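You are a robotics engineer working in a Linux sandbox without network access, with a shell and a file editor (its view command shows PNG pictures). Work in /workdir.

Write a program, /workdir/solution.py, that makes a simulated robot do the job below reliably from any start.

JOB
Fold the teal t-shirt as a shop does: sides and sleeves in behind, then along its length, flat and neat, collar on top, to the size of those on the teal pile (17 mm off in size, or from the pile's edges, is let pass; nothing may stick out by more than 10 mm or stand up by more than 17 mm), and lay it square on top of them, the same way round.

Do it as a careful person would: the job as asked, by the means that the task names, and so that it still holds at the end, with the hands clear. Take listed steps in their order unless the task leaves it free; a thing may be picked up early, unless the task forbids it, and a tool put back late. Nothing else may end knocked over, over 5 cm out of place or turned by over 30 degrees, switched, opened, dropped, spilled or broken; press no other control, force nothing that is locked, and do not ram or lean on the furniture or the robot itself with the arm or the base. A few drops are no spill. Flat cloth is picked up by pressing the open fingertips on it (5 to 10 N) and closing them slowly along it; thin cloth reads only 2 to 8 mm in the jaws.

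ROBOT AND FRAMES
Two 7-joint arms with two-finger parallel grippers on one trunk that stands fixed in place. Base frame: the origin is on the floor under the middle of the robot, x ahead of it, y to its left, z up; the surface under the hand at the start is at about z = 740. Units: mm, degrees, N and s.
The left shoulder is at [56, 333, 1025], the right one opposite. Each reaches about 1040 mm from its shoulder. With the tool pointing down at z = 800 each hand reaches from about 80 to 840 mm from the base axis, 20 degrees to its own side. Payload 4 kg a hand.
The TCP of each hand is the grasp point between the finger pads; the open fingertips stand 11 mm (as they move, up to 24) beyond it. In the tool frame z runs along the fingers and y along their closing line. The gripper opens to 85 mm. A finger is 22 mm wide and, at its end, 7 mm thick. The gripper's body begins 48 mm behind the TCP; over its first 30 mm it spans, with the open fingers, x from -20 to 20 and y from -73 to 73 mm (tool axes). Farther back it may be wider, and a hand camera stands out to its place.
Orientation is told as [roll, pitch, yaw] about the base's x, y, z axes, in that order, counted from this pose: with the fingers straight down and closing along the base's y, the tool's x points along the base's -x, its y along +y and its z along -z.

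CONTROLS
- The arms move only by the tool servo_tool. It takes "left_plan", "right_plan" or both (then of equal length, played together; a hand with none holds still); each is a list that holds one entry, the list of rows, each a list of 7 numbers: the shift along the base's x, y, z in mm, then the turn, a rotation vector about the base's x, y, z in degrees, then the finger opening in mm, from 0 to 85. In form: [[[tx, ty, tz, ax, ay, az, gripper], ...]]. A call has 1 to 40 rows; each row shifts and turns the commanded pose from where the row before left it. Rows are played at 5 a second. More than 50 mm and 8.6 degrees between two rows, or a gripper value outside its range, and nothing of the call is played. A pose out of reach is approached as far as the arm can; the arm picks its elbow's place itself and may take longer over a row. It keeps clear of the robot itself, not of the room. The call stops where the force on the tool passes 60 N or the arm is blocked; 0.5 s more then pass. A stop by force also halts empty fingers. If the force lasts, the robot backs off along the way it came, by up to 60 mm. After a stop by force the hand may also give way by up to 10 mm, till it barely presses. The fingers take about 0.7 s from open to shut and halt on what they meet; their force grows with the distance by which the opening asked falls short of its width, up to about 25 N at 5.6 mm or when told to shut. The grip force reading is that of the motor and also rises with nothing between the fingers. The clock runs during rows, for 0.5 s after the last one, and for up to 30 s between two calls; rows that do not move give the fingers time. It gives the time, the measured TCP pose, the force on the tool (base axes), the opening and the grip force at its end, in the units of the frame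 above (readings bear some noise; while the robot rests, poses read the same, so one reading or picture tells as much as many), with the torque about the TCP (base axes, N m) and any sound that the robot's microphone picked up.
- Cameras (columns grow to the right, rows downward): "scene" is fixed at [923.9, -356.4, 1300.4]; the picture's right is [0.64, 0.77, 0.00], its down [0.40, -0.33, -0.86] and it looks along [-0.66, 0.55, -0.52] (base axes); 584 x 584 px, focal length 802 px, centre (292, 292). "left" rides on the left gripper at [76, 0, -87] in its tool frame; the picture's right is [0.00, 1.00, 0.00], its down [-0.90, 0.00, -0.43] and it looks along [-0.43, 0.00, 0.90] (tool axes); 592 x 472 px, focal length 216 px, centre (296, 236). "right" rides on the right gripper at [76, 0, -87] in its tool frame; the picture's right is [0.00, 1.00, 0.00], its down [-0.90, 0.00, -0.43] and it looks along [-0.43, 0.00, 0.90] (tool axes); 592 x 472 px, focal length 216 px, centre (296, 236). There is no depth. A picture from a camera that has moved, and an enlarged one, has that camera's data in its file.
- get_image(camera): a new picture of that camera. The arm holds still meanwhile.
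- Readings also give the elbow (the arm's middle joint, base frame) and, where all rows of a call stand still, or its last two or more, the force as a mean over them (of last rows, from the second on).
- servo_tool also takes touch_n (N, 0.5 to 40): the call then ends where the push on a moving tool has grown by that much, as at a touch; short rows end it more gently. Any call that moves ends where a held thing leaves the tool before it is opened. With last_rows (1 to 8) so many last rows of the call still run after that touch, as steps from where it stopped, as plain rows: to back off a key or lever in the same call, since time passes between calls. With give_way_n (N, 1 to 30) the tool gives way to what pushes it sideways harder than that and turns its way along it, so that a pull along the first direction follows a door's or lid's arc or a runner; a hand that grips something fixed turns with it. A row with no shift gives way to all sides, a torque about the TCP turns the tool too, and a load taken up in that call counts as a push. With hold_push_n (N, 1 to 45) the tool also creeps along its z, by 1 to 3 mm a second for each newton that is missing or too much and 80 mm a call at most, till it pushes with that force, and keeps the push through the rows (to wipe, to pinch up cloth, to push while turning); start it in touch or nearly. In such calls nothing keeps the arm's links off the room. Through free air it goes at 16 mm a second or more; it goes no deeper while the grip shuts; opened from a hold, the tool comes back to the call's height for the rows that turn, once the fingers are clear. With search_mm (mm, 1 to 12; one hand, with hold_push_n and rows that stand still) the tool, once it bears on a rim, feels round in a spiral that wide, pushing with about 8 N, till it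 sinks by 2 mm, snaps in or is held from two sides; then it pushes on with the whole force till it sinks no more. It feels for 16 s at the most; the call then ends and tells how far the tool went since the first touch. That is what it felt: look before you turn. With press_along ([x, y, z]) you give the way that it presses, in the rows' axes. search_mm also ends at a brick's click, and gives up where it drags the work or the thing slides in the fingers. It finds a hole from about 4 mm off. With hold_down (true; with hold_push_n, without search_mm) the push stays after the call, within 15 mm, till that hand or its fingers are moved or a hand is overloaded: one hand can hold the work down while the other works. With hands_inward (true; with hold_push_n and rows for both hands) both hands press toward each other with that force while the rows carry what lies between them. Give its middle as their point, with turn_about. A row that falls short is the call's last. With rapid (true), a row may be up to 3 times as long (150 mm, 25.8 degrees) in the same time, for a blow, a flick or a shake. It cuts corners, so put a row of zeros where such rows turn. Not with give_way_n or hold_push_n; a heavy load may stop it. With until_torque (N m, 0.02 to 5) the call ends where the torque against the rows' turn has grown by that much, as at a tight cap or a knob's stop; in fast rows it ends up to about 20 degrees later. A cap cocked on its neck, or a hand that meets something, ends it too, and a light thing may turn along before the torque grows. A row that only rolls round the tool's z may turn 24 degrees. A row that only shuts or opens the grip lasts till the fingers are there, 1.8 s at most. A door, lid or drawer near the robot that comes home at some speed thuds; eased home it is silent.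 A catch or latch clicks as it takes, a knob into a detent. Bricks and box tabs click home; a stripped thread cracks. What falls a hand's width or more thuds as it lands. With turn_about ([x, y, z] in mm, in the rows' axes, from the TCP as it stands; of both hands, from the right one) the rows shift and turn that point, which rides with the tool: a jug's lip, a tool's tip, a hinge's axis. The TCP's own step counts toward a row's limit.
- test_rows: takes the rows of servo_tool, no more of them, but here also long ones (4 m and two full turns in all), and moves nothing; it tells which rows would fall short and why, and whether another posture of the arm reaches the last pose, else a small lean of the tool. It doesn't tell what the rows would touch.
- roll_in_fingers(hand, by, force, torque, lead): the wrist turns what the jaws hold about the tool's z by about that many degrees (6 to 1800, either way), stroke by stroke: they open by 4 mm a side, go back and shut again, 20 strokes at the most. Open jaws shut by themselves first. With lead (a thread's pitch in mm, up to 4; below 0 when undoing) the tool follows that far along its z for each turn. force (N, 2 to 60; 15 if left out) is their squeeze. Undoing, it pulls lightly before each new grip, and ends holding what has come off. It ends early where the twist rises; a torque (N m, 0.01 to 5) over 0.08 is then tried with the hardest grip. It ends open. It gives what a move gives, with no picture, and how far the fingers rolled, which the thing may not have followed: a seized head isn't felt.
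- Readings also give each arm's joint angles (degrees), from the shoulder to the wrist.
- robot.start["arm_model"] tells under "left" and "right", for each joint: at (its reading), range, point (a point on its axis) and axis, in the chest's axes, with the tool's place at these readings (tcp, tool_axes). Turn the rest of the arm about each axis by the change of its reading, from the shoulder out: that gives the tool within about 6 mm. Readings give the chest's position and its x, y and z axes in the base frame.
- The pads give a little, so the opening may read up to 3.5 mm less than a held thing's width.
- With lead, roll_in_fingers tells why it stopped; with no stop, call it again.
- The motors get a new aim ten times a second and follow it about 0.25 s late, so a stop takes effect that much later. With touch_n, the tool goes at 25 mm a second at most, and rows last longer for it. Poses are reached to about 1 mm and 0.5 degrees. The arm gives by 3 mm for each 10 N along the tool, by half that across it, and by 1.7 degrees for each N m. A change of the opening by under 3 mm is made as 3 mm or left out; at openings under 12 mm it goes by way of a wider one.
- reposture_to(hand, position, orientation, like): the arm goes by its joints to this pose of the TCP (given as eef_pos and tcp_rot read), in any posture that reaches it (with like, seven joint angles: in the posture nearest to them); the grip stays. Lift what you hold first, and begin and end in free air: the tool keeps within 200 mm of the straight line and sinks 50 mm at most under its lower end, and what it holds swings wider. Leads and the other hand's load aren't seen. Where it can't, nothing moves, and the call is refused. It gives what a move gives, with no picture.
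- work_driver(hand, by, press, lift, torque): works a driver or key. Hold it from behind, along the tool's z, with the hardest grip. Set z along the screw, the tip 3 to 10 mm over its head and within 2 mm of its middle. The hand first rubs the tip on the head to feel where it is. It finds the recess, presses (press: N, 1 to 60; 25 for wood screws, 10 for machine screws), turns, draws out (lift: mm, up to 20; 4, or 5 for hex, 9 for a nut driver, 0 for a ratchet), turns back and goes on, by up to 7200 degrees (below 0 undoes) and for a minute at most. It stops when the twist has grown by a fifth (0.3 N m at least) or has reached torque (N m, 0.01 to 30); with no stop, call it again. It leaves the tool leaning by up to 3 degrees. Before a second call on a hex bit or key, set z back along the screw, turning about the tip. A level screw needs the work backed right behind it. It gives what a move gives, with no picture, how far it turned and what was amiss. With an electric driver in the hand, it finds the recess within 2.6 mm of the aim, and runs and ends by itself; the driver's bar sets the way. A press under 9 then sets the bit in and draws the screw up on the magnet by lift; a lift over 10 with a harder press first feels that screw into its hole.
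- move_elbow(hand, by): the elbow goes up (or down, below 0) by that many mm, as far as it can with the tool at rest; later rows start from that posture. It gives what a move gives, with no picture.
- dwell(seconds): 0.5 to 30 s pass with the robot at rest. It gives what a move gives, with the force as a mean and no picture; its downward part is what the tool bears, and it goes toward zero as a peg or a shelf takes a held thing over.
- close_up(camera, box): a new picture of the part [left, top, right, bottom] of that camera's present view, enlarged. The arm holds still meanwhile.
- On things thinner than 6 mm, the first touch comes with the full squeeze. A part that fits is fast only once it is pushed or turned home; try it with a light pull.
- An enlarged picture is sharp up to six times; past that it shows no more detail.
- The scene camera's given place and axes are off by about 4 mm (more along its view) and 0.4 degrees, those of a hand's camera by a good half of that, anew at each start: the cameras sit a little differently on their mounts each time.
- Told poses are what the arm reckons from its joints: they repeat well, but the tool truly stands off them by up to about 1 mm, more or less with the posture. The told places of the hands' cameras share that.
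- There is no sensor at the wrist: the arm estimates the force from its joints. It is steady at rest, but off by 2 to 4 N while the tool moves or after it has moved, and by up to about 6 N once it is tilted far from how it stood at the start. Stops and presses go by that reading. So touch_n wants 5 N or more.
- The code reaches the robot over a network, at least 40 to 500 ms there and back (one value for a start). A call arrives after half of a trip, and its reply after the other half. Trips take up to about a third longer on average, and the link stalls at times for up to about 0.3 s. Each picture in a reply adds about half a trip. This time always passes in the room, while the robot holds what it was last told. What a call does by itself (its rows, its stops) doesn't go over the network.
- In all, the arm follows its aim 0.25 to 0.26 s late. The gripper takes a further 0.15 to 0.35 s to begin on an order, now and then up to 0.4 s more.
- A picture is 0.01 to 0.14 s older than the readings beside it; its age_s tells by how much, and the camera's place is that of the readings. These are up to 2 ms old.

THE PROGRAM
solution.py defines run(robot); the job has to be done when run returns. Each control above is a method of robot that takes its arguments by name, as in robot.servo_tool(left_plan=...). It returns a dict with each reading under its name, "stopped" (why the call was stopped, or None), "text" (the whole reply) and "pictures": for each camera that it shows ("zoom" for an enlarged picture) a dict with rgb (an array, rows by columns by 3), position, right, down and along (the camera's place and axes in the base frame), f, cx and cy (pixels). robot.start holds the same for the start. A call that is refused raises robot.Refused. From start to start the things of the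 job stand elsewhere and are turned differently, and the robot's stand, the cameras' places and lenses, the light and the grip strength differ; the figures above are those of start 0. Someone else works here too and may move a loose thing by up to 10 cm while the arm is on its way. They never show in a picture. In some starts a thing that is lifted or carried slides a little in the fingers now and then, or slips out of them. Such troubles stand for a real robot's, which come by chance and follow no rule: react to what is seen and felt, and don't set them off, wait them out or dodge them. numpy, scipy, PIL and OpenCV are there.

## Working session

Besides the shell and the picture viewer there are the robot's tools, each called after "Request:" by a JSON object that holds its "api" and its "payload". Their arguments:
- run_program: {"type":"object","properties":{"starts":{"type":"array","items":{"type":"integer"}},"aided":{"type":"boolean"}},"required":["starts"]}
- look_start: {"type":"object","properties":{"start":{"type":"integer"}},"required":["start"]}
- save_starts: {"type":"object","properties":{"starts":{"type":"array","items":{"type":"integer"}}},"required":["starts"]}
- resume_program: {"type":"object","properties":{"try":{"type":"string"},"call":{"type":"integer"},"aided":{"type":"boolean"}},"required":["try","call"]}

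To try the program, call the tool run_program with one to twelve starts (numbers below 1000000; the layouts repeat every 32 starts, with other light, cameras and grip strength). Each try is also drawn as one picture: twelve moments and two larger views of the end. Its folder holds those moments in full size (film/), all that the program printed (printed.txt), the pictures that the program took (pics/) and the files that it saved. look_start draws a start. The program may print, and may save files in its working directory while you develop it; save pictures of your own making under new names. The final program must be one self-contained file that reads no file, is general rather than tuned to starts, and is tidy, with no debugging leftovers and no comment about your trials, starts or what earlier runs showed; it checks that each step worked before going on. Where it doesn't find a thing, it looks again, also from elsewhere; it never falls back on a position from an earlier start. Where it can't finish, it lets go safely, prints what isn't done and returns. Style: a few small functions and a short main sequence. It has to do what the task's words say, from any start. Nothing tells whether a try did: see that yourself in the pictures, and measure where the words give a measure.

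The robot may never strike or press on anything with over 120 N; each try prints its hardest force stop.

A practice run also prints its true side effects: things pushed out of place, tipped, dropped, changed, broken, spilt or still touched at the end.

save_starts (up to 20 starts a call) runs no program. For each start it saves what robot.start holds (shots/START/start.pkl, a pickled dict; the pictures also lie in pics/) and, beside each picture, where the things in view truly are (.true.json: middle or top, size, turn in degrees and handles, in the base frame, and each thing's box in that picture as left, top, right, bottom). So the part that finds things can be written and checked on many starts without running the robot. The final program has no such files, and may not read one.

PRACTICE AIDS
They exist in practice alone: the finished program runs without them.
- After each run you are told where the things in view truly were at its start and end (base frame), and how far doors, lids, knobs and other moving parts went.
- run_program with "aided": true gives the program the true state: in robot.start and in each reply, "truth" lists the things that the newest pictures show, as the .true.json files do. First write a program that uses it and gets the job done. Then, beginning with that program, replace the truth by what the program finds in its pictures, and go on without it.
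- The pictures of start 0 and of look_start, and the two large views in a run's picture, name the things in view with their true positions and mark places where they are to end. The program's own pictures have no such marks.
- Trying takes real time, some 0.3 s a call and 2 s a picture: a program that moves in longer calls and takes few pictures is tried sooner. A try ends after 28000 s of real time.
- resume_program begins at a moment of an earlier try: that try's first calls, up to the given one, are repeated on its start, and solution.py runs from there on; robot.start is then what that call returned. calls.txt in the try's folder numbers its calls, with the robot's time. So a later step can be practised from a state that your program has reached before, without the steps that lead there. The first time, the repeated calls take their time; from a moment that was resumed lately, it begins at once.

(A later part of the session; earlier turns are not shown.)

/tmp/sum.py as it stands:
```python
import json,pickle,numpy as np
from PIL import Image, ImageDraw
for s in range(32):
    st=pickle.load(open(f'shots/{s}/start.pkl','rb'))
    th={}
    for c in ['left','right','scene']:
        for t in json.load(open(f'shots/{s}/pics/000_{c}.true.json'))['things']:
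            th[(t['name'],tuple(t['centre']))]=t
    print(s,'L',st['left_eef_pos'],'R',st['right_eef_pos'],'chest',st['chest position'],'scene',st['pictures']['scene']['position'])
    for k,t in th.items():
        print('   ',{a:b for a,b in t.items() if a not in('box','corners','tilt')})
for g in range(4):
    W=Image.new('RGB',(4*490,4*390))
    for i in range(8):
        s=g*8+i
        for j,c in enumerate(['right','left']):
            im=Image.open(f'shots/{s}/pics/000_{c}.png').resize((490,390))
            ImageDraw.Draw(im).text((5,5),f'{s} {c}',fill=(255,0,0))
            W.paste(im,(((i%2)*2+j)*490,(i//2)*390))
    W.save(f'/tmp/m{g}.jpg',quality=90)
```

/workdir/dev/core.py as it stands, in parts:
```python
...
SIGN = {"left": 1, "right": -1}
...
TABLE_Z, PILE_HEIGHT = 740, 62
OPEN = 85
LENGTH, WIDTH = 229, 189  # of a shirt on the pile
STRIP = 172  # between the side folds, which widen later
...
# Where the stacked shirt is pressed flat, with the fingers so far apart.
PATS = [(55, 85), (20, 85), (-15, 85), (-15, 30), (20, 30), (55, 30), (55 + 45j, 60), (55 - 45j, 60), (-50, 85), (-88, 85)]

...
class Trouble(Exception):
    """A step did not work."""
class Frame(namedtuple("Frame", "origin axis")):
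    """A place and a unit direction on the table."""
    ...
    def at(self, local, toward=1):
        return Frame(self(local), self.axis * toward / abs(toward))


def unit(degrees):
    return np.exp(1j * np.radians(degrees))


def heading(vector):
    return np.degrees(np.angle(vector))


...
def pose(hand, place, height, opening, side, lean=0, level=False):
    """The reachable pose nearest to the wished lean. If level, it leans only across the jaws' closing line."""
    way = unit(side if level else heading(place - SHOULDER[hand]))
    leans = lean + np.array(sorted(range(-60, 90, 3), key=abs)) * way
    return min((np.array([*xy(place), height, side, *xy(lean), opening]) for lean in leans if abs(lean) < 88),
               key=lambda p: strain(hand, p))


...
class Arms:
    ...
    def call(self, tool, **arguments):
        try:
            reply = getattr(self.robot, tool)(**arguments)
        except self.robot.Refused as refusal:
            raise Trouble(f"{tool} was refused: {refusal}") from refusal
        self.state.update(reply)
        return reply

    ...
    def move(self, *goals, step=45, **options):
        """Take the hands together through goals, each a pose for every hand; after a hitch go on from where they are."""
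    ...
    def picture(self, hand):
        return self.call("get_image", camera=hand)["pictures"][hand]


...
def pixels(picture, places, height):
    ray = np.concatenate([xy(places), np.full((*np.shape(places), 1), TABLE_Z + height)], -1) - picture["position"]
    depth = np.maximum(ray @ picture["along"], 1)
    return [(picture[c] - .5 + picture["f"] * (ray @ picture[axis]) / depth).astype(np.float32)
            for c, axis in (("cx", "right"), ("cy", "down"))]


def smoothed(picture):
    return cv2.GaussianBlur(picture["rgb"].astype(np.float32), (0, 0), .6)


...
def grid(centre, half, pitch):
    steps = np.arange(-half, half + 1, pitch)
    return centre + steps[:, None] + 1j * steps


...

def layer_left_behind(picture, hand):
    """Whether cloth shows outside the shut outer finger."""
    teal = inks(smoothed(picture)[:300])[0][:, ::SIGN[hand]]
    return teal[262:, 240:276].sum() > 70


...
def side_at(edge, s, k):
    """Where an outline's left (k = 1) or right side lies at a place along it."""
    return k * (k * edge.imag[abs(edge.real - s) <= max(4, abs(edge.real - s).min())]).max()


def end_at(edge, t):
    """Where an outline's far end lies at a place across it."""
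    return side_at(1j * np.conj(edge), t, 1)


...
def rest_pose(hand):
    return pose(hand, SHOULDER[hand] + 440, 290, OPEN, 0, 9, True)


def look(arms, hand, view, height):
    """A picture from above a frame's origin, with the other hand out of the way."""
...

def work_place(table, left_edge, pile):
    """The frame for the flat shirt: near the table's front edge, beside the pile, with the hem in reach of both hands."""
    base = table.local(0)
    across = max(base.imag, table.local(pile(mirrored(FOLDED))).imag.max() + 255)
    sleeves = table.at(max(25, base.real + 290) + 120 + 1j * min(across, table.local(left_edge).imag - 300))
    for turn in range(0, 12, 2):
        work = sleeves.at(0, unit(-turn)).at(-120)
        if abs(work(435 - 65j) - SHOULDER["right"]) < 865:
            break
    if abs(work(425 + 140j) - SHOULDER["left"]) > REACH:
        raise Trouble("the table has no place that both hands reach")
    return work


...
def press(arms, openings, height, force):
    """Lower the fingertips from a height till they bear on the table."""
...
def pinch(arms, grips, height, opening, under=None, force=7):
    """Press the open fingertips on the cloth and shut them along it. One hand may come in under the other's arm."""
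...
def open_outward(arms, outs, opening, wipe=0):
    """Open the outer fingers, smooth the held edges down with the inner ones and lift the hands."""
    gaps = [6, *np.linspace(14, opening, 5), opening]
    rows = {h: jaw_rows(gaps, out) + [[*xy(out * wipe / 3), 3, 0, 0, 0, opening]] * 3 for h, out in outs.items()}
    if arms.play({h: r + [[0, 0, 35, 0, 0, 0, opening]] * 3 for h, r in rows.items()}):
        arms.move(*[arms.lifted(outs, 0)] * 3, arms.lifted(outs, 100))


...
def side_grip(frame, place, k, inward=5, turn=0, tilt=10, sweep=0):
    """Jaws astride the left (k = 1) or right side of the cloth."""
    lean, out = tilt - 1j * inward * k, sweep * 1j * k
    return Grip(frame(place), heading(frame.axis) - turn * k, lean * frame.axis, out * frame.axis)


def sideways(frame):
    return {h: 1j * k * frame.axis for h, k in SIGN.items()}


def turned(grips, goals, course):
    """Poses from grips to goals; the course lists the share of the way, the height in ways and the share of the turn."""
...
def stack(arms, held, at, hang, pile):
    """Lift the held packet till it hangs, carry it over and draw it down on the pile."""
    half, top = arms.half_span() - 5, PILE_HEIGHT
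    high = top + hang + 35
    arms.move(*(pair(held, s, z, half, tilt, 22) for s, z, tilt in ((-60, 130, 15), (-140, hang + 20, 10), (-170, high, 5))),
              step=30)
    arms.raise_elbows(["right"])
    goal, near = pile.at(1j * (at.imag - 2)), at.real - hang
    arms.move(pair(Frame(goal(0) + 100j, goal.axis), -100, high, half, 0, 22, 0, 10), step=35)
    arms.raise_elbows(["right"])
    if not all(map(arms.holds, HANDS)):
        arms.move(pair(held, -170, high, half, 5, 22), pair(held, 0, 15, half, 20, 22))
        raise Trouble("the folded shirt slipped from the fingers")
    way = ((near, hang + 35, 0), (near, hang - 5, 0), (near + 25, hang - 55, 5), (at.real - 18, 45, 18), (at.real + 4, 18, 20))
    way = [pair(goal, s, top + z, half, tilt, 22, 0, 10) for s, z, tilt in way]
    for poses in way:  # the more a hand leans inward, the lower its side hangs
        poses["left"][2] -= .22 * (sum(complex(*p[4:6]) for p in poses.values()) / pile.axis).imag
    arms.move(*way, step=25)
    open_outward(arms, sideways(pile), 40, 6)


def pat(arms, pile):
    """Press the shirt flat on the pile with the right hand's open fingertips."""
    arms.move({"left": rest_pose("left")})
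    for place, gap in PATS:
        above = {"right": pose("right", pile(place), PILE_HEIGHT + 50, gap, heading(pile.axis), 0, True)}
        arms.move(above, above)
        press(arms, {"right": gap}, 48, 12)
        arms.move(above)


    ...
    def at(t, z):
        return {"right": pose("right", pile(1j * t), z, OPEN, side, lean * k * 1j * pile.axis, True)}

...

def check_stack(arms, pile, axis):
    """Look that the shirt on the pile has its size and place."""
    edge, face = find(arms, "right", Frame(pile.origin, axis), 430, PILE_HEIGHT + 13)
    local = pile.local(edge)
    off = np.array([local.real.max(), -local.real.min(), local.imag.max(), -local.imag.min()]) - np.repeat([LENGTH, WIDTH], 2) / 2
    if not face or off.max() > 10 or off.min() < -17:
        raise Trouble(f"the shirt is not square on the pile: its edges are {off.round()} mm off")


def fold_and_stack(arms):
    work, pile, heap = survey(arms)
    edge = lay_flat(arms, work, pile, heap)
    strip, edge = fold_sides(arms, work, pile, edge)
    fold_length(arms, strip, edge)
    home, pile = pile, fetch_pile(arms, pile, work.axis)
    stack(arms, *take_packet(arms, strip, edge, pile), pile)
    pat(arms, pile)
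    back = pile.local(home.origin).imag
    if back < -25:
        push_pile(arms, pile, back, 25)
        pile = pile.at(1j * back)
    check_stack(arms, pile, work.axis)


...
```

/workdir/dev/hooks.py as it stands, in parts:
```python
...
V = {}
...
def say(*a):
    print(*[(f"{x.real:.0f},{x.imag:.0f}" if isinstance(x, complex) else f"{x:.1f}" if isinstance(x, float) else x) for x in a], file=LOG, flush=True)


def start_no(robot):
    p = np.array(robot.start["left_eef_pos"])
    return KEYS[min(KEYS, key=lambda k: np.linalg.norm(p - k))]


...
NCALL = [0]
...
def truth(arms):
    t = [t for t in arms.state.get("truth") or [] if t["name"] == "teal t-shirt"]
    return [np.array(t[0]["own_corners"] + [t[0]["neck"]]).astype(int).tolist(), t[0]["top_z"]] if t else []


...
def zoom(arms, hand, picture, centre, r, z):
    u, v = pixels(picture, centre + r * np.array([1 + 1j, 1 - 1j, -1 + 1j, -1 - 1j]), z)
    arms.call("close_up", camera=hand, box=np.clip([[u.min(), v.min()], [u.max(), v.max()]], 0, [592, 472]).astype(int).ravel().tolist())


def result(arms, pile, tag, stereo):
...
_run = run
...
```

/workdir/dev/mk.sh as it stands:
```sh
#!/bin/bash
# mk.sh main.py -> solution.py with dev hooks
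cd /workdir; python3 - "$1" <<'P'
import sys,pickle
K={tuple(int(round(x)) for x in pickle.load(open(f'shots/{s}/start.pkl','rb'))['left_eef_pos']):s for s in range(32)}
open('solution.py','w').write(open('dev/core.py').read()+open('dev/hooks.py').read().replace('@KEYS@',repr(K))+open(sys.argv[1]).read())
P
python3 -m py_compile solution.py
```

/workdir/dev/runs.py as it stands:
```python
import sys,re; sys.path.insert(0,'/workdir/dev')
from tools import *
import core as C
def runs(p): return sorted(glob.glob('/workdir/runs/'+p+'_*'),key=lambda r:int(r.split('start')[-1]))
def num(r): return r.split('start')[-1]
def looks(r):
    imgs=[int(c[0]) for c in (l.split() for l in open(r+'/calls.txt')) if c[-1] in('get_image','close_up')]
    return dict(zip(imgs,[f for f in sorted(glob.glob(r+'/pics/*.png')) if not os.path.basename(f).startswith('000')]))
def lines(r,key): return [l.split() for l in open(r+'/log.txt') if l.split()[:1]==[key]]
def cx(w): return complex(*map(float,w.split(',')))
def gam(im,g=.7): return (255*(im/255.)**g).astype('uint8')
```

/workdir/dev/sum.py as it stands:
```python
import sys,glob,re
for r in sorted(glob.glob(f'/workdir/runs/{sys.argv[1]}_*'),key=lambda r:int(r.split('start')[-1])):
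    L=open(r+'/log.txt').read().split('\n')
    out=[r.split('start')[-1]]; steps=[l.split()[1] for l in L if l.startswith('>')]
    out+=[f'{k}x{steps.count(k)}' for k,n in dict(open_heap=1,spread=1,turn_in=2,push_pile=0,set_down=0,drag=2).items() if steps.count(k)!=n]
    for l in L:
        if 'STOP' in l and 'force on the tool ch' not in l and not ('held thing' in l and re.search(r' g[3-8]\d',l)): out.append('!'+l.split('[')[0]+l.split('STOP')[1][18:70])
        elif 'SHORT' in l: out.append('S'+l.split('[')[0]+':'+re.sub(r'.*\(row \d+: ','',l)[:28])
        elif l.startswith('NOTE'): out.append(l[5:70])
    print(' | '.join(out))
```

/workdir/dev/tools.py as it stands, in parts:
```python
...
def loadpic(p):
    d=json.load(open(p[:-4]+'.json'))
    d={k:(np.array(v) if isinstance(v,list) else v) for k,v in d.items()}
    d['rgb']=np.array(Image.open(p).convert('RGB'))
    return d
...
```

```bash
cd /workdir; cp dev/core.py dev/core_028.py; python3 - <<'P'
s=open('dev/core.py').read()
def rep(a,b):
    global s
    assert s.count(a)==1,(a,s.count(a))
    s=s.replace(a,b)
rep('''LENGTH, WIDTH = 229, 189  # of a shirt on the pile''','''LENGTH, WIDTH, THICKNESS = 229, 189, 21  # of a shirt on the pile''')
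rep('''PATS = [(55, 85), (20, 85), (-15, 85), (-15, 30), (20, 30), (55, 30), (55 + 45j, 60), (55 - 45j, 60), (-50, 85), (-88, 85)]''',
'''PATS = [(55, 85), (20, 85), (-15, 85), (20, 30), (55 - 45j, 60), (55 + 45j, 60), (-25 + 42j, 60), (-85 + 42j, 60), (-85 - 42j, 60)]''')
rep('''pile.at(1j * (at.imag - 2))''','''pile.at(-5 + 1j * (at.imag - 4.5))''')
rep('''def layer_left_behind(picture, hand):''','''def weave(picture):
    """The fine pattern of a picture, at an even contrast."""
    light = picture["rgb"].astype(np.float32).mean(-1)
    fine = blurred(light, 1.2) - blurred(light, 4)
    return fine / np.sqrt(blurred(fine ** 2, 4) + 1e-6)


def relief(pictures, places, heights):
    """For a grid of places, the heights at which two pictures show the same weave; 0 where they do not."""
    weaves = [weave(picture) for picture in pictures]
    match = np.array([blurred(np.prod([cv2.remap(w, *pixels(p, places, z), cv2.INTER_LINEAR) for w, p in zip(weaves, pictures)], 0), 6)
                      for z in heights])
    found = np.where(match.max(0) > .35, heights[match.argmax(0)], 0)
    return cv2.morphologyEx(found.astype(np.uint8), cv2.MORPH_OPEN, np.ones((7, 7)))


def layer_left_behind(picture, hand):''')
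rep('''def smoothed(picture):
    return cv2.GaussianBlur(picture["rgb"].astype(np.float32), (0, 0), .6)
''','''def blurred(image, by=.6):
    return cv2.GaussianBlur(image.astype(np.float32), (0, 0), by)
''')
s=s.replace('smoothed(picture)','blurred(picture["rgb"])')
rep('''    light = picture["rgb"].astype(np.float32).mean(-1)
    fine''','''    light = picture["rgb"].mean(-1)
    fine''')
rep('''def work_place(table''','''def highest_spot(arms, pile):
    """Where the stacked shirt stands up most, and by how much over the thickness of the others."""
    zooms, top = [], PILE_HEIGHT + THICKNESS
    for shift in (45j, -45j):
        u, v = pixels(look(arms, "right", Frame(pile(shift), 1), 400), grid(pile.origin, 150, 300), top)
        box = np.clip([[u.min(), v.min()], [u.max(), v.max()]], 0, [592, 472]).astype(int).ravel().tolist()
        zooms.append(arms.call("close_up", camera="right", box=box)["pictures"]["zoom"])
    local = grid(0, 78, 1)
    heights = relief(zooms, pile(local), np.arange(PILE_HEIGHT, top + 40))
    return local.flat[blurred(heights, 2).argmax()], int(heights.max()) - top


def work_place(table''')
rep('''def pat(arms, pile):
    """Press the shirt flat on the pile with the right hand's open fingertips."""
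    arms.move({"left": rest_pose("left")})
    for place, gap in PATS:
        above = {"right": pose("right", pile(place), PILE_HEIGHT + 50, gap, heading(pile.axis), 0, True)}
        arms.move(above, above)
        press(arms, {"right": gap}, 48, 12)
        arms.move(above)
''','''def pat(arms, pile, pats):
    """Press the shirt flat on the pile with the right hand's open fingertips."""
    for place, gap in pats:
        above = {"right": pose("right", pile(place), PILE_HEIGHT + 50, gap, heading(pile.axis), 0, True)}
        arms.move(above, above)
        press(arms, {"right": gap}, 48, 18)
        arms.move(above)


def flatten(arms, pile):
    """Pat the stacked shirt all over, then wherever it still stands up; tell by how much it does in the end."""
    arms.move({"left": rest_pose("left")})
    pats = PATS
    for _ in range(3):
        pat(arms, pile, pats)
        place, height = highest_spot(arms, pile)
        if height < 12:
            break
        place = place.real + 1j * np.clip(place.imag, -60, 60)
        pats = [(place + s, 22) for s in (-18, 18, 0)]
    return height
''')
rep('''def check_stack(arms, pile, axis):
    """Look that the shirt on the pile has its size and place."""''','''def check_stack(arms, pile, axis, height):
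    """Look that the shirt on the pile has its size and place."""''')
rep('''mm off")
''','''mm off")
    if height > 17:
        raise Trouble(f"the shirt on the pile stands up by {height} mm")
''')
rep('''    pat(arms, pile)
    back''','''    height = flatten(arms, pile)
    back''')
rep('''check_stack(arms, pile, work.axis)''','''check_stack(arms, pile, work.axis, height)''')
open('dev/core.py','w').write(s)
P
cat > dev/m9.py <<'P'

_check, _spot = check_stack, highest_spot


def highest_spot(arms, pile):
    r = _spot(arms, pile)
    say("NOTE H", complex(r[0]), r[1], *[f"({z - 823:.0f})" for z in truth(arms)[1:]])
    return r


def check_stack(arms, pile, axis, height):
    result(arms, pile, "F", False)
    _check(arms, pile, axis, height)


def fold_length(arms, strip, edge):
    say("> fold_length", NCALL[0])
    local = strip.local(edge)
    places = {h: 38 + 1j * (side_at(local, 45, k) - 20 * k) for h, k in SIGN.items()}
    half = abs(places["left"] - places["right"]) / 2 + 4
    grips = {h: side_grip(strip, places[h], k, 12, 155, -20, 1) for h, k in SIGN.items()}
    goals = {h: side_grip(strip, end_at(local, 0) + 1j * half * k, k, 24, 0, 20) for h, k in SIGN.items()}
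    pinch(arms, grips, 32, 40)
    course = ((.02, .07, .15), (.07, .125, .45), (.17, .16, .75), (.3, .17, 1), (.6, .17, 1), (.85, .175, 1),
              (.966, .155, 1), (.992, .07, 1), (1, .01, 1))
    if V["low"]:
        course = ((.02, .06, .15), (.07, .1, .45), (.17, .12, .75), (.3, .12, 1), (.6, .12, 1), (.85, .15, 1),
                  (.966, .155, 1), (.992, .07, 1), (1, .01, 1))
    arms.move(*turned(grips, goals, course), step=30)
    open_outward(arms, sideways(strip), 36)


def main(robot):
    n = start_no(robot)
    V["low"] = n in (14, 2, 9, 16, 24, 27)
    say("NOTE low", V["low"])
    _run(robot)
P
dev/mk.sh dev/m9.py; cd dev; cat fake.py | head -60; python3 - <<'P'
from runs import *
import time
for r in runs('028'):
    Z=sorted(glob.glob(r+'/pics/*zoom.png')); pair=Z[-2:]
    R=[w for w in lines(r,'RESULT') if w[2]=='F'][0]; fr=C.Frame(cx(R[3]),C.unit(float(R[4])))
    l=C.grid(0,78,1);t=time.time()
    H=C.relief(list(map(loadpic,pair)),fr(l),np.arange(62,123))
    print(num(r),int(H.max())+740,R[-1],l.flat[C.blurred(H,2).argmax()],round((H>0).mean(),2),round(time.time()-t,2))
P
```

```text
# fake.py <run dir>: kinematic dry run of solution.py that is fed the looks of an earlier try
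import sys,pickle,os,glob,json
run=os.path.abspath(sys.argv[1])
sys.path.insert(0,'/workdir'); sys.path.insert(0,'/workdir/dev'); os.chdir('/tmp')
import numpy as np, solution as S
from scipy.spatial.transform import Rotation as Rot
from tools import loadpic
class Fake:
    class Refused(Exception): pass
    def __init__(s,n):
        s.start=pickle.load(open(f'/workdir/shots/{n%32}/start.pkl','rb')); s.st=dict(s.start)
        s.pics={h:[loadpic(f) for f in sorted(glob.glob(run+f'/pics/*_{h}.png'))[1:]] for h in S.HANDS}
        s.pics={h:([p for p in v if p['position'][2]>1050],[p for p in v if p['position'][2]<1050]) for h,v in s.pics.items()}
    def set(s,h,p,R,g):
        s.st[h+'_eef_pos']=list(p); s.st[h+'_tcp_rot']=list(R.as_euler('xyz',degrees=True)); s.st[h+'_finger_gap']=max(g,3)
        f=R.apply([0,0,-1]); lean=S.unit(S.heading(complex(*f[:2])))*np.degrees(np.arccos(np.clip(-f[2],-1,1)))
        side=S.heading(complex(*(S.tool_turn(-180,lean).inv()*R).apply([-1,0,0])[:2]))
        w=np.array(p)-309*f; way=S.heading(complex(*w[:2])-S.SHOULDER[h]); rel=S.wrap(side-way)
        s.st[h+'_joint angles']=[-S.SIGN[h]*way]+[0]*5+[-rel*S.SIGN[h]]
        s.st[h+'_elbow']=[*S.xy((S.SHOULDER[h]+complex(*p[:2]))/2),1300]
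        s.rel=max(getattr(s,'rel',0),abs(rel))
    def reposture_to(s,hand,position,orientation,like):
        s.set(hand,position,Rot.from_euler('xyz',orientation,degrees=True),85); return dict(s.st,stopped=None,text='')
    def servo_tool(s,**a):
        s.rel=0
        for h in S.HANDS:
            if h+'_plan' in a:
                rows=np.array(a[h+'_plan'][0]); assert len(rows)<=40
                if 'touch_n' in a: rows=rows[:3]
                for r in rows:
                    assert np.linalg.norm(r[:3])<50 and np.linalg.norm(r[3:6])<8.6 and 0<=r[6]<=85
                    s.set(h,np.array(s.st[h+'_eef_pos'])+r[:3],Rot.from_rotvec(r[3:6],degrees=True)*Rot.from_euler('xyz',s.st[h+'_tcp_rot'],degrees=True),r[6])
                s.st[h+'_wrist_force']=[0,0,a.get('hold_push_n',0)]
        s.st['clock']+=len(rows)/5+.5
        return dict(s.st,stopped='touch' if 'touch_n' in a else None,text=f'reach rel {s.rel:.0f}' if s.rel>160 else '')
    def get_image(s,camera):
        high,low=s.pics[camera]
        p=low[-1] if s.st[camera+'_finger_gap']<10 else high.pop(0) if len(high)>1 else high[0]
        return dict(s.st,stopped=None,text='',pictures={camera:p})
    move_elbow=close_up=lambda s,**k:dict(s.st,stopped=None,text='')
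S.run(Fake(int(run.split('start')[-1])))
1 834 836.0 (-78+78j) 0.99 0.11
6 833 833.0 (28+31j) 1.0 0.09
8 837 838.0 (18+33j) 0.99 0.1
11 840 838.0 (-78+78j) 0.98 0.1
20 834 836.0 (-53+78j) 1.0 0.1
21 833 840.0 (-78-78j) 0.99 0.1
23 835 834.0 (-9+6j) 0.99 0.1
29 834 836.0 (21+30j) 1.0 0.09
30 831 835.0 (-14+78j) 0.99 0.1
68 837 836.0 (-15+78j) 1.0 0.1
76 832 832.0 (-18-5j) 0.99 0.1
83 836 835.0 (-42+78j) 0.98 0.1
```

```bash
cd /workdir/dev; python3 - <<'P'
s=open('fake.py').read()
s=s.replace("    move_elbow=close_up=lambda s,**k:dict(s.st,stopped=None,text='')","""    move_elbow=lambda s,**k:dict(s.st,stopped=None,text='')
    def close_up(s,camera,box):
        s.z=getattr(s,'z',0)+1
        return dict(s.st,stopped=None,text='',pictures={'zoom':loadpic(sorted(glob.glob(run+'/pics/*zoom.png'))[-2+(s.z+1)%2])})""")
open('fake.py','w').write(s)
P
python3 fake.py ../runs/028_start6; grep -v '^[0-9]' /tmp/log.txt | tail -22
```

```text
Not done: the fingers do not hold all layers
> turn_in 49
  FIND 53 left 605,-2 h-1 z9 face False s -207..228 t -80..101
NOTE W 180 177 173 173 173 159
> fold_length 53
> fetch_pile 59
  FIND 61 right 679,-355 h-0 z53 face True s -123..117 t -111..106
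pile 679,-356 -18.9
> push_pile 61
  FIND 66 right 686,-337 h-0 z53 face True s -124..112 t -105..105
pile 681,-335 -15.5
> take_packet 66
  FIND 68 left 729,9 h-1 z14 face True s -90..132 t -91..94
NOTE P 222x 179 179 183
NOTE behind right
  FIND 80 left 729,9 h-1 z14 face True s -90..132 t -91..94
NOTE P 222x 179 179 183
NOTE behind right
  FIND 92 left 729,9 h-1 z14 face True s -90..132 t -91..94
NOTE P 222x 179 179 183
NOTE behind right
NOTE TROUBLE the fingers do not hold all layers
> set_down 102
```

```bash
cd /workdir/dev; sed -i 's/^S.run(Fake/S.layer_left_behind=lambda *a:False\nS.run(Fake/' fake.py; python3 fake.py ../runs/028_start6; grep -v '^[0-9]' /tmp/log.txt | tail -12
```

```text
  FIND 66 right 686,-337 h-0 z53 face True s -124..112 t -105..105
pile 681,-335 -15.5
> take_packet 66
  FIND 68 left 729,9 h-1 z14 face True s -90..132 t -91..94
NOTE P 222x 179 179 183
> stack 76
> pat 81
NOTE H 29,29 10
  RESULT 116 F 681,-335 -15.5
NOTE F -108..115 99/89 99/91 97/93 max 101/97 pile+0+0
> check_stack 116
  FIND 118 right 681,-335 h-0 z75 face True s -122..130 t -118..115
```

Request:
{"api": "run_program", "payload": {"starts": [14,31,2,10,9,13,16,17,24,25,27,28], "aided": true}}

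```text
start 14: the program ran to its end; ended at 357 s after 166 calls; force stops 0; side effects: none; picture: runs/030_start14/film.png
truly, at the start (base frame, mm): teal t-shirt middle [549.0, -19.0, 764.0], its own corners (two of the hem, then the upper outer ends) [[553.0, 11.0, 741.0], [534.0, -5.0, 741.0], [553.0, -74.0, 741.0], [480.0, 25.0, 747.0]], the middle of its top edge [606.0, -41.0, 750.0], 23% lying open; folded teal t-shirt middle [581.0, -392.0, 792.0], turned -94.0 degrees; folded teal t-shirt middle [586.0, -390.0, 771.0], turned -92.0 degrees; folded teal t-shirt middle [580.0, -398.0, 750.0], turned -95.0 degrees
truly, at the end (base frame, mm): teal t-shirt middle [580.0, -387.0, 813.0], its own corners (two of the hem, then the upper outer ends) [[663.0, -342.0, 812.0], [651.0, -420.0, 810.0], [594.0, -378.0, 815.0], [566.0, -360.0, 817.0]], the middle of its top edge [701.0, -398.0, 802.0], 31% lying open; folded teal t-shirt middle [583.0, -393.0, 792.0], turned -94.0 degrees; folded teal t-shirt middle [587.0, -390.0, 771.0], turned -92.0 degrees; folded teal t-shirt middle [580.0, -398.0, 750.0], turned -95.0 degrees
Not done: the shirt is not square on the pile: its edges are [ 9. -6. 11.  4.] mm off

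start 31: the program ran to its end; ended at 220 s after 75 calls; force stops 0; side effects: none; picture: runs/030_start31/film.png
truly, at the start (base frame, mm): teal t-shirt middle [581.0, 58.0, 764.0], its own corners (two of the hem, then the upper outer ends) [[585.0, 88.0, 741.0], [566.0, 72.0, 741.0], [585.0, 3.0, 741.0], [512.0, 102.0, 747.0]], the middle of its top edge [638.0, 35.0, 750.0], 23% lying open; folded teal t-shirt middle [642.0, -273.0, 792.0], turned -117.0 degrees; folded teal t-shirt middle [647.0, -267.0, 771.0], turned -116.0 degrees; folded teal t-shirt middle [639.0, -270.0, 750.0], turned -119.0 degrees
truly, at the end (base frame, mm): teal t-shirt middle [558.0, 102.0, 746.0], its own corners (two of the hem, then the upper outer ends) [[653.0, 71.0, 750.0], [478.0, -139.0, 745.0], [745.0, -16.0, 747.0], [471.0, 347.0, 756.0]], the middle of its top edge [655.0, 231.0, 742.0], 60% lying open; folded teal t-shirt middle [642.0, -273.0, 792.0], turned -117.0 degrees; folded teal t-shirt middle [647.0, -267.0, 771.0], turned -116.0 degrees; folded teal t-shirt middle [639.0, -270.0, 750.0], turned -119.0 degrees
Not done: the shirt does not lie flat

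start 2: the program ran to its end; ended at 320 s after 164 calls; force stops 0; side effects: none; picture: runs/030_start2/film.png
truly, at the start (base frame, mm): teal t-shirt middle [536.0, 100.0, 764.0], its own corners (two of the hem, then the upper outer ends) [[535.0, 131.0, 741.0], [519.0, 111.0, 741.0], [550.0, 48.0, 741.0], [460.0, 131.0, 747.0]], the middle of its top edge [596.0, 89.0, 750.0], 23% lying open; folded teal t-shirt middle [489.0, -298.0, 792.0], turned -80.0 degrees; folded teal t-shirt middle [495.0, -287.0, 771.0], turned -79.0 degrees; folded teal t-shirt middle [491.0, -294.0, 750.0], turned -81.0 degrees
truly, at the end (base frame, mm): teal t-shirt middle [474.0, -304.0, 813.0], its own corners (two of the hem, then the upper outer ends) [[539.0, -253.0, 809.0], [538.0, -336.0, 811.0], [493.0, -272.0, 826.0], [481.0, -281.0, 814.0]], the middle of its top edge [601.0, -282.0, 806.0], 30% lying open; folded teal t-shirt middle [491.0, -297.0, 792.0], turned -80.0 degrees; folded teal t-shirt middle [496.0, -287.0, 771.0], turned -79.0 degrees; folded teal t-shirt middle [491.0, -294.0, 750.0], turned -81.0 degrees

start 10: the program ran to its end; ended at 315 s after 124 calls; force stops 0; side effects: none; picture: runs/030_start10/film.png
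truly, at the start (base frame, mm): teal t-shirt middle [616.0, 77.0, 764.0], its own corners (two of the hem, then the upper outer ends) [[607.0, 106.0, 741.0], [596.0, 83.0, 741.0], [641.0, 28.0, 741.0], [534.0, 89.0, 747.0]], the middle of its top edge [676.0, 79.0, 750.0], 23% lying open; folded teal t-shirt middle [642.0, -292.0, 792.0], turned -59.0 degrees; folded teal t-shirt middle [643.0, -290.0, 771.0], turned -58.0 degrees; folded teal t-shirt middle [642.0, -298.0, 750.0], turned -61.0 degrees
truly, at the end (base frame, mm): teal t-shirt middle [625.0, -295.0, 813.0], its own corners (two of the hem, then the upper outer ends) [[680.0, -252.0, 813.0], [707.0, -299.0, 812.0], [626.0, -263.0, 822.0], [628.0, -313.0, 809.0]], the middle of its top edge [724.0, -224.0, 804.0], 29% lying open; folded teal t-shirt middle [659.0, -289.0, 792.0], turned -58.0 degrees; folded teal t-shirt middle [649.0, -288.0, 771.0], turned -58.0 degrees; folded teal t-shirt middle [646.0, -297.0, 750.0], turned -60.0 degrees

start 9: the program ran to its end; ended at 282 s after 130 calls; force stops 0; side effects: none; picture: runs/030_start9/film.png
truly, at the start (base frame, mm): teal t-shirt middle [480.0, 50.0, 764.0], its own corners (two of the hem, then the upper outer ends) [[476.0, 80.0, 741.0], [462.0, 59.0, 741.0], [499.0, -1.0, 741.0], [401.0, 73.0, 747.0]], the middle of its top edge [541.0, 44.0, 750.0], 23% lying open; folded teal t-shirt middle [544.0, -399.0, 792.0], turned -85.0 degrees; folded teal t-shirt middle [551.0, -389.0, 771.0], turned -83.0 degrees; folded teal t-shirt middle [547.0, -398.0, 750.0], turned -86.0 degrees
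truly, at the end (base frame, mm): teal t-shirt middle [529.0, -394.0, 812.0], its own corners (two of the hem, then the upper outer ends) [[603.0, -364.0, 813.0], [604.0, -429.0, 811.0], [561.0, -343.0, 820.0], [533.0, -398.0, 807.0]], the middle of its top edge [650.0, -385.0, 804.0], 31% lying open; folded teal t-shirt middle [551.0, -403.0, 792.0], turned -85.0 degrees; folded teal t-shirt middle [552.0, -389.0, 771.0], turned -84.0 degrees; folded teal t-shirt middle [547.0, -398.0, 750.0], turned -86.0 degrees
Not done: the shirt is not square on the pile: its edges are [ 3.  7. 12. -2.] mm off

start 13: the program ran to its end; ended at 349 s after 165 calls; force stops 0; side effects: none; picture: runs/030_start13/film.png
truly, at the start (base frame, mm): teal t-shirt middle [537.0, -34.0, 764.0], its own corners (two of the hem, then the upper outer ends) [[531.0, -4.0, 741.0], [518.0, -26.0, 741.0], [559.0, -84.0, 741.0], [457.0, -15.0, 747.0]], the middle of its top edge [598.0, -36.0, 750.0], 23% lying open; folded teal t-shirt middle [498.0, -289.0, 792.0], turned -89.0 degrees; folded teal t-shirt middle [505.0, -283.0, 771.0], turned -88.0 degrees; folded teal t-shirt middle [498.0, -291.0, 750.0], turned -91.0 degrees
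truly, at the end (base frame, mm): teal t-shirt middle [481.0, -284.0, 814.0], its own corners (two of the hem, then the upper outer ends) [[554.0, -270.0, 812.0], [555.0, -324.0, 811.0], [487.0, -259.0, 824.0], [464.0, -283.0, 813.0]], the middle of its top edge [600.0, -269.0, 804.0], 28% lying open; folded teal t-shirt middle [517.0, -286.0, 792.0], turned -90.0 degrees; folded teal t-shirt middle [521.0, -281.0, 771.0], turned -89.0 degrees; folded teal t-shirt middle [510.0, -288.0, 750.0], turned -91.0 degrees

start 16: the program ran to its end; ended at 332 s after 170 calls; force stops 0; side effects: none; picture: runs/030_start16/film.png
truly, at the start (base frame, mm): teal t-shirt middle [523.0, 24.0, 764.0], its own corners (two of the hem, then the upper outer ends) [[504.0, 48.0, 741.0], [502.0, 23.0, 741.0], [564.0, -12.0, 741.0], [442.0, 5.0, 747.0]], the middle of its top edge [578.0, 49.0, 750.0], 24% lying open; folded teal t-shirt middle [491.0, -246.0, 792.0], turned -61.0 degrees; folded teal t-shirt middle [492.0, -244.0, 771.0], turned -60.0 degrees; folded teal t-shirt middle [491.0, -252.0, 750.0], turned -63.0 degrees
truly, at the end (base frame, mm): teal t-shirt middle [452.0, -198.0, 784.0], its own corners (two of the hem, then the upper outer ends) [[513.0, -151.0, 771.0], [533.0, -179.0, 806.0], [458.0, -131.0, 756.0], [462.0, -214.0, 797.0]], the middle of its top edge [547.0, -142.0, 764.0], 24% lying open; folded teal t-shirt middle [558.0, -278.0, 792.0], turned -57.0 degrees; folded teal t-shirt middle [530.0, -268.0, 771.0], turned -61.0 degrees
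Not done: the shirt is not square on the pile: its edges are [ 28. -14.  24.  49.] mm off

start 17: the program ran to its end; ended at 294 s after 122 calls; force stops 0; side effects: none; picture: runs/030_start17/film.png
truly, at the start (base frame, mm): teal t-shirt middle [422.0, -47.0, 764.0], its own corners (two of the hem, then the upper outer ends) [[421.0, -16.0, 741.0], [405.0, -36.0, 741.0], [436.0, -99.0, 741.0], [346.0, -16.0, 747.0]], the middle of its top edge [482.0, -58.0, 750.0], 23% lying open; folded teal t-shirt middle [388.0, -338.0, 792.0], turned -100.0 degrees; folded teal t-shirt middle [394.0, -341.0, 771.0], turned -98.0 degrees; folded teal t-shirt middle [387.0, -346.0, 750.0], turned -101.0 degrees
truly, at the end (base frame, mm): teal t-shirt middle [380.0, -335.0, 813.0], its own corners (two of the hem, then the upper outer ends) [[457.0, -327.0, 813.0], [456.0, -385.0, 811.0], [408.0, -311.0, 819.0], [352.0, -328.0, 811.0]], the middle of its top edge [497.0, -353.0, 804.0], 29% lying open; folded teal t-shirt middle [389.0, -338.0, 792.0], turned -100.0 degrees; folded teal t-shirt middle [394.0, -341.0, 771.0], turned -98.0 degrees; folded teal t-shirt middle [387.0, -346.0, 750.0], turned -101.0 degrees

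start 24: the program ran to its end; ended at 364 s after 170 calls; force stops 0; side effects: none; picture: runs/030_start24/film.png
truly, at the start (base frame, mm): teal t-shirt middle [592.0, 35.0, 764.0], its own corners (two of the hem, then the upper outer ends) [[588.0, 65.0, 741.0], [574.0, 44.0, 741.0], [610.0, -17.0, 741.0], [514.0, 60.0, 747.0]], the middle of its top edge [652.0, 28.0, 750.0], 23% lying open; folded teal t-shirt middle [548.0, -321.0, 792.0], turned -109.0 degrees; folded teal t-shirt middle [553.0, -320.0, 771.0], turned -108.0 degrees; folded teal t-shirt middle [546.0, -323.0, 750.0], turned -110.0 degrees
truly, at the end (base frame, mm): teal t-shirt middle [535.0, -316.0, 813.0], its own corners (two of the hem, then the upper outer ends) [[620.0, -318.0, 813.0], [598.0, -376.0, 811.0], [544.0, -287.0, 816.0], [527.0, -317.0, 815.0]], the middle of its top edge [648.0, -358.0, 807.0], 29% lying open; folded teal t-shirt middle [549.0, -322.0, 792.0], turned -109.0 degrees; folded teal t-shirt middle [554.0, -320.0, 771.0], turned -108.0 degrees; folded teal t-shirt middle [546.0, -323.0, 750.0], turned -110.0 degrees

start 25: the program ran to its end; ended at 344 s after 169 calls; force stops 0; side effects: none; picture: runs/030_start25/film.png
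truly, at the start (base frame, mm): teal t-shirt middle [492.0, 0.0, 764.0], its own corners (two of the hem, then the upper outer ends) [[482.0, 29.0, 741.0], [472.0, 5.0, 741.0], [521.0, -46.0, 741.0], [410.0, 6.0, 747.0]], the middle of its top edge [553.0, 8.0, 750.0], 23% lying open; folded teal t-shirt middle [574.0, -372.0, 792.0], turned -114.0 degrees; folded teal t-shirt middle [579.0, -367.0, 771.0], turned -113.0 degrees; folded teal t-shirt middle [571.0, -369.0, 750.0], turned -116.0 degrees
truly, at the end (base frame, mm): teal t-shirt middle [558.0, -376.0, 813.0], its own corners (two of the hem, then the upper outer ends) [[652.0, -390.0, 806.0], [610.0, -466.0, 812.0], [566.0, -373.0, 821.0], [533.0, -342.0, 818.0]], the middle of its top edge [669.0, -431.0, 804.0], 29% lying open; folded teal t-shirt middle [576.0, -372.0, 792.0], turned -115.0 degrees; folded teal t-shirt middle [579.0, -367.0, 771.0], turned -113.0 degrees; folded teal t-shirt middle [571.0, -369.0, 750.0], turned -116.0 degrees
Not done: the shirt is not square on the pile: its edges are [ 4. -2. -8. 14.] mm off

start 27: the program ran to its end; ended at 308 s after 145 calls; force stops 1, the hardest at 60 N; side effects: none; picture: runs/030_start27/film.png
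truly, at the start (base frame, mm): teal t-shirt middle [472.0, 214.0, 764.0], its own corners (two of the hem, then the upper outer ends) [[460.0, 243.0, 741.0], [451.0, 219.0, 741.0], [501.0, 169.0, 741.0], [389.0, 219.0, 747.0]], the middle of its top edge [532.0, 223.0, 750.0], 23% lying open; folded teal t-shirt middle [483.0, -152.0, 792.0], turned -91.0 degrees; folded teal t-shirt middle [490.0, -147.0, 771.0], turned -90.0 degrees; folded teal t-shirt middle [483.0, -155.0, 750.0], turned -93.0 degrees
truly, at the end (base frame, mm): teal t-shirt middle [500.0, -151.0, 812.0], its own corners (two of the hem, then the upper outer ends) [[575.0, -130.0, 813.0], [553.0, -190.0, 813.0], [546.0, -118.0, 820.0], [484.0, -153.0, 808.0]], the middle of its top edge [590.0, -152.0, 768.0], 27% lying open; folded teal t-shirt middle [467.0, -144.0, 792.0], turned -93.0 degrees; folded teal t-shirt middle [479.0, -142.0, 771.0], turned -91.0 degrees; folded teal t-shirt middle [479.0, -150.0, 750.0], turned -93.0 degrees

start 28: the program ran to its end; ended at 315 s after 142 calls; force stops 0; side effects: none; picture: runs/030_start28/film.png
truly, at the start (base frame, mm): teal t-shirt middle [559.0, 70.0, 764.0], its own corners (two of the hem, then the upper outer ends) [[546.0, 97.0, 741.0], [539.0, 73.0, 741.0], [592.0, 26.0, 741.0], [477.0, 69.0, 747.0]], the middle of its top edge [618.0, 82.0, 750.0], 23% lying open; folded teal t-shirt middle [609.0, -181.0, 792.0], turned -123.0 degrees; folded teal t-shirt middle [614.0, -176.0, 771.0], turned -122.0 degrees; folded teal t-shirt middle [606.0, -179.0, 750.0], turned -125.0 degrees
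truly, at the end (base frame, mm): teal t-shirt middle [606.0, -184.0, 814.0], its own corners (two of the hem, then the upper outer ends) [[679.0, -212.0, 813.0], [653.0, -246.0, 812.0], [622.0, -174.0, 821.0], [586.0, -178.0, 808.0]], the middle of its top edge [707.0, -247.0, 804.0], 29% lying open; folded teal t-shirt middle [619.0, -178.0, 792.0], turned -124.0 degrees; folded teal t-shirt middle [621.0, -174.0, 771.0], turned -123.0 degrees; folded teal t-shirt middle [608.0, -178.0, 750.0], turned -125.0 degrees
```

```bash
cd /workdir/dev; python3 sum.py 030; W=6 python3 y.py 030 250 final
```

```text
2 | low True | W 171 176 174 179 180 170 | P 232x 180 180 182 | !97(right hand): the held thing left the tool; the comm | H 1,31 13 (12) | !127(right hand): the held thing left the tool; the comm | !135(right hand): the held thing left the tool; the comm | H -2,21 14 (12) | !145(right hand): the held thing left the tool; the comm | H 1,24 13 (12) | F -124..119 94/97 91/99 89/96 max 95/100 pile+3-3 z835
9 | set_downx1 | low True | W 171 176 174 177 180 176 | P 229x 183 185 183 | !98(right hand): the held thing left the tool; the comm | H 8,24 9 (8) | F -129..112 105/84 111/85 112/85 max 114/86 pile+6-6 z831 | TROUBLE the shirt is not square on the pile: its edges are [ 3.  
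10 | low False | W 167 170 169 169 170 168 | P 232x 173 176 176 | H -58,-65 7 (12) | F -133..98 106/76 108/80 104/78 max 109/82 pile+18-9 z835
13 | low False | W 164 165 164 167 168 164 | P 234x 168 170 170 | !95(right hand): the held thing left the tool; the comm | H -15,-3 17 (14) | H -26,-3 14 (13) | H -29,0 13 (12) | F -132..102 90/84 94/84 99/80 max 99/84 pile+18-0 z835
14 | set_downx1 | low True | W 173 177 174 177 179 174 | P 226x 183 183 182 | H 43,78 13 (11) | H -18,-78 12 (11) | H 8,21 11 (8) | F -107..128 102/88 106/91 109/95 max 110/95 pile-3-2 z831 | TROUBLE the shirt is not square on the pile: its edges are [ 9. -
16 | set_downx1 | low True | W 164 164 164 167 169 167 | P 226x 170 176 167 | H 9,61 14 (10) | !131(right hand): the held thing left the tool; the comm | !135(right hand): the held thing left the tool; the comm | H -10,26 12 (8) | !149(right hand): the held thing left the tool; the comm | !154(right hand): the held thing left the tool; the comm | !158(right hand): the held thing left the tool; the comm | H -60,-56 20 (9) | F -133..103 181/75 183/79 169/79 max 183/80 pile+39-64 z832 | TROUBLE the shirt is not square on the pile: its edges are [ 28. 
17 | low False | W 171 173 173 173 175 170 | P 228x 179 179 181 | !95(right hand): the held thing left the tool; the comm | H 19,29 9 (11) | F -113..118 81/96 89/95 92/96 max 93/97 pile+0+4 z834
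24 | low True | W 167 174 173 173 177 170 | P 228x 177 176 170 | H -12,2 12 (9) | !137(right hand): the held thing left the tool; the comm | H -8,20 12 (9) | H 14,21 11 (9) | F -121..116 91/94 95/96 98/90 max 98/96 pile+2-1 z832
25 | set_downx1 | low False | W 164 171 168 166 169 167 | P 218x 177 179 174 | H -56,-78 19 (16) | !131(right hand): the held thing left the tool; the comm | !135(right hand): the held thing left the tool; the comm | !139(right hand): the held thing left the tool; the comm | H -27,78 14 (9) | H -43,6 13 (10) | F -114..117 84/106 87/106 88/105 max 89/108 pile+1-1 z833 | TROUBLE the shirt is not square on the pile: its edges are [ 4. -
27 | low True | W 179 180 179 180 179 171 | P 232x 183 185 189 | !96(right hand): the held thing left the tool; the comm | H 78,-8 28 (8) | !128 (right hand): the force on the tool passed its limi | H 50,32 6 (8) | F -101..128 75/80 86/101 93/103 max 96/104 pile-16+8 z831
28 | low False | W 166 170 166 167 169 166 | P 223x 173 171 177 | !93(right hand): the held thing left the tool; the comm | H -2,-1 12 (10) | !123(right hand): the held thing left the tool; the comm | !127(right hand): the held thing left the tool; the comm | !131(right hand): the held thing left the tool; the comm | H -7,5 11 (10) | F -111..118 76/105 82/105 85/107 max 85/108 pile+4+8 z833
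31 | open_heapx6 | spreadx0 | turn_inx0 | set_downx1 | dragx0 | low False | TROUBLE the shirt does not lie flat | S71:joint 6 at its end (1 is at  | S72:joint 6 at its end (1 is at  | S73:joint 6 at its end (1 is at  | S74:joint 6 at its end (1 is at  | S75:joint 6 at its end (1 is at  | TROUBLE a hand does not reach its place
```

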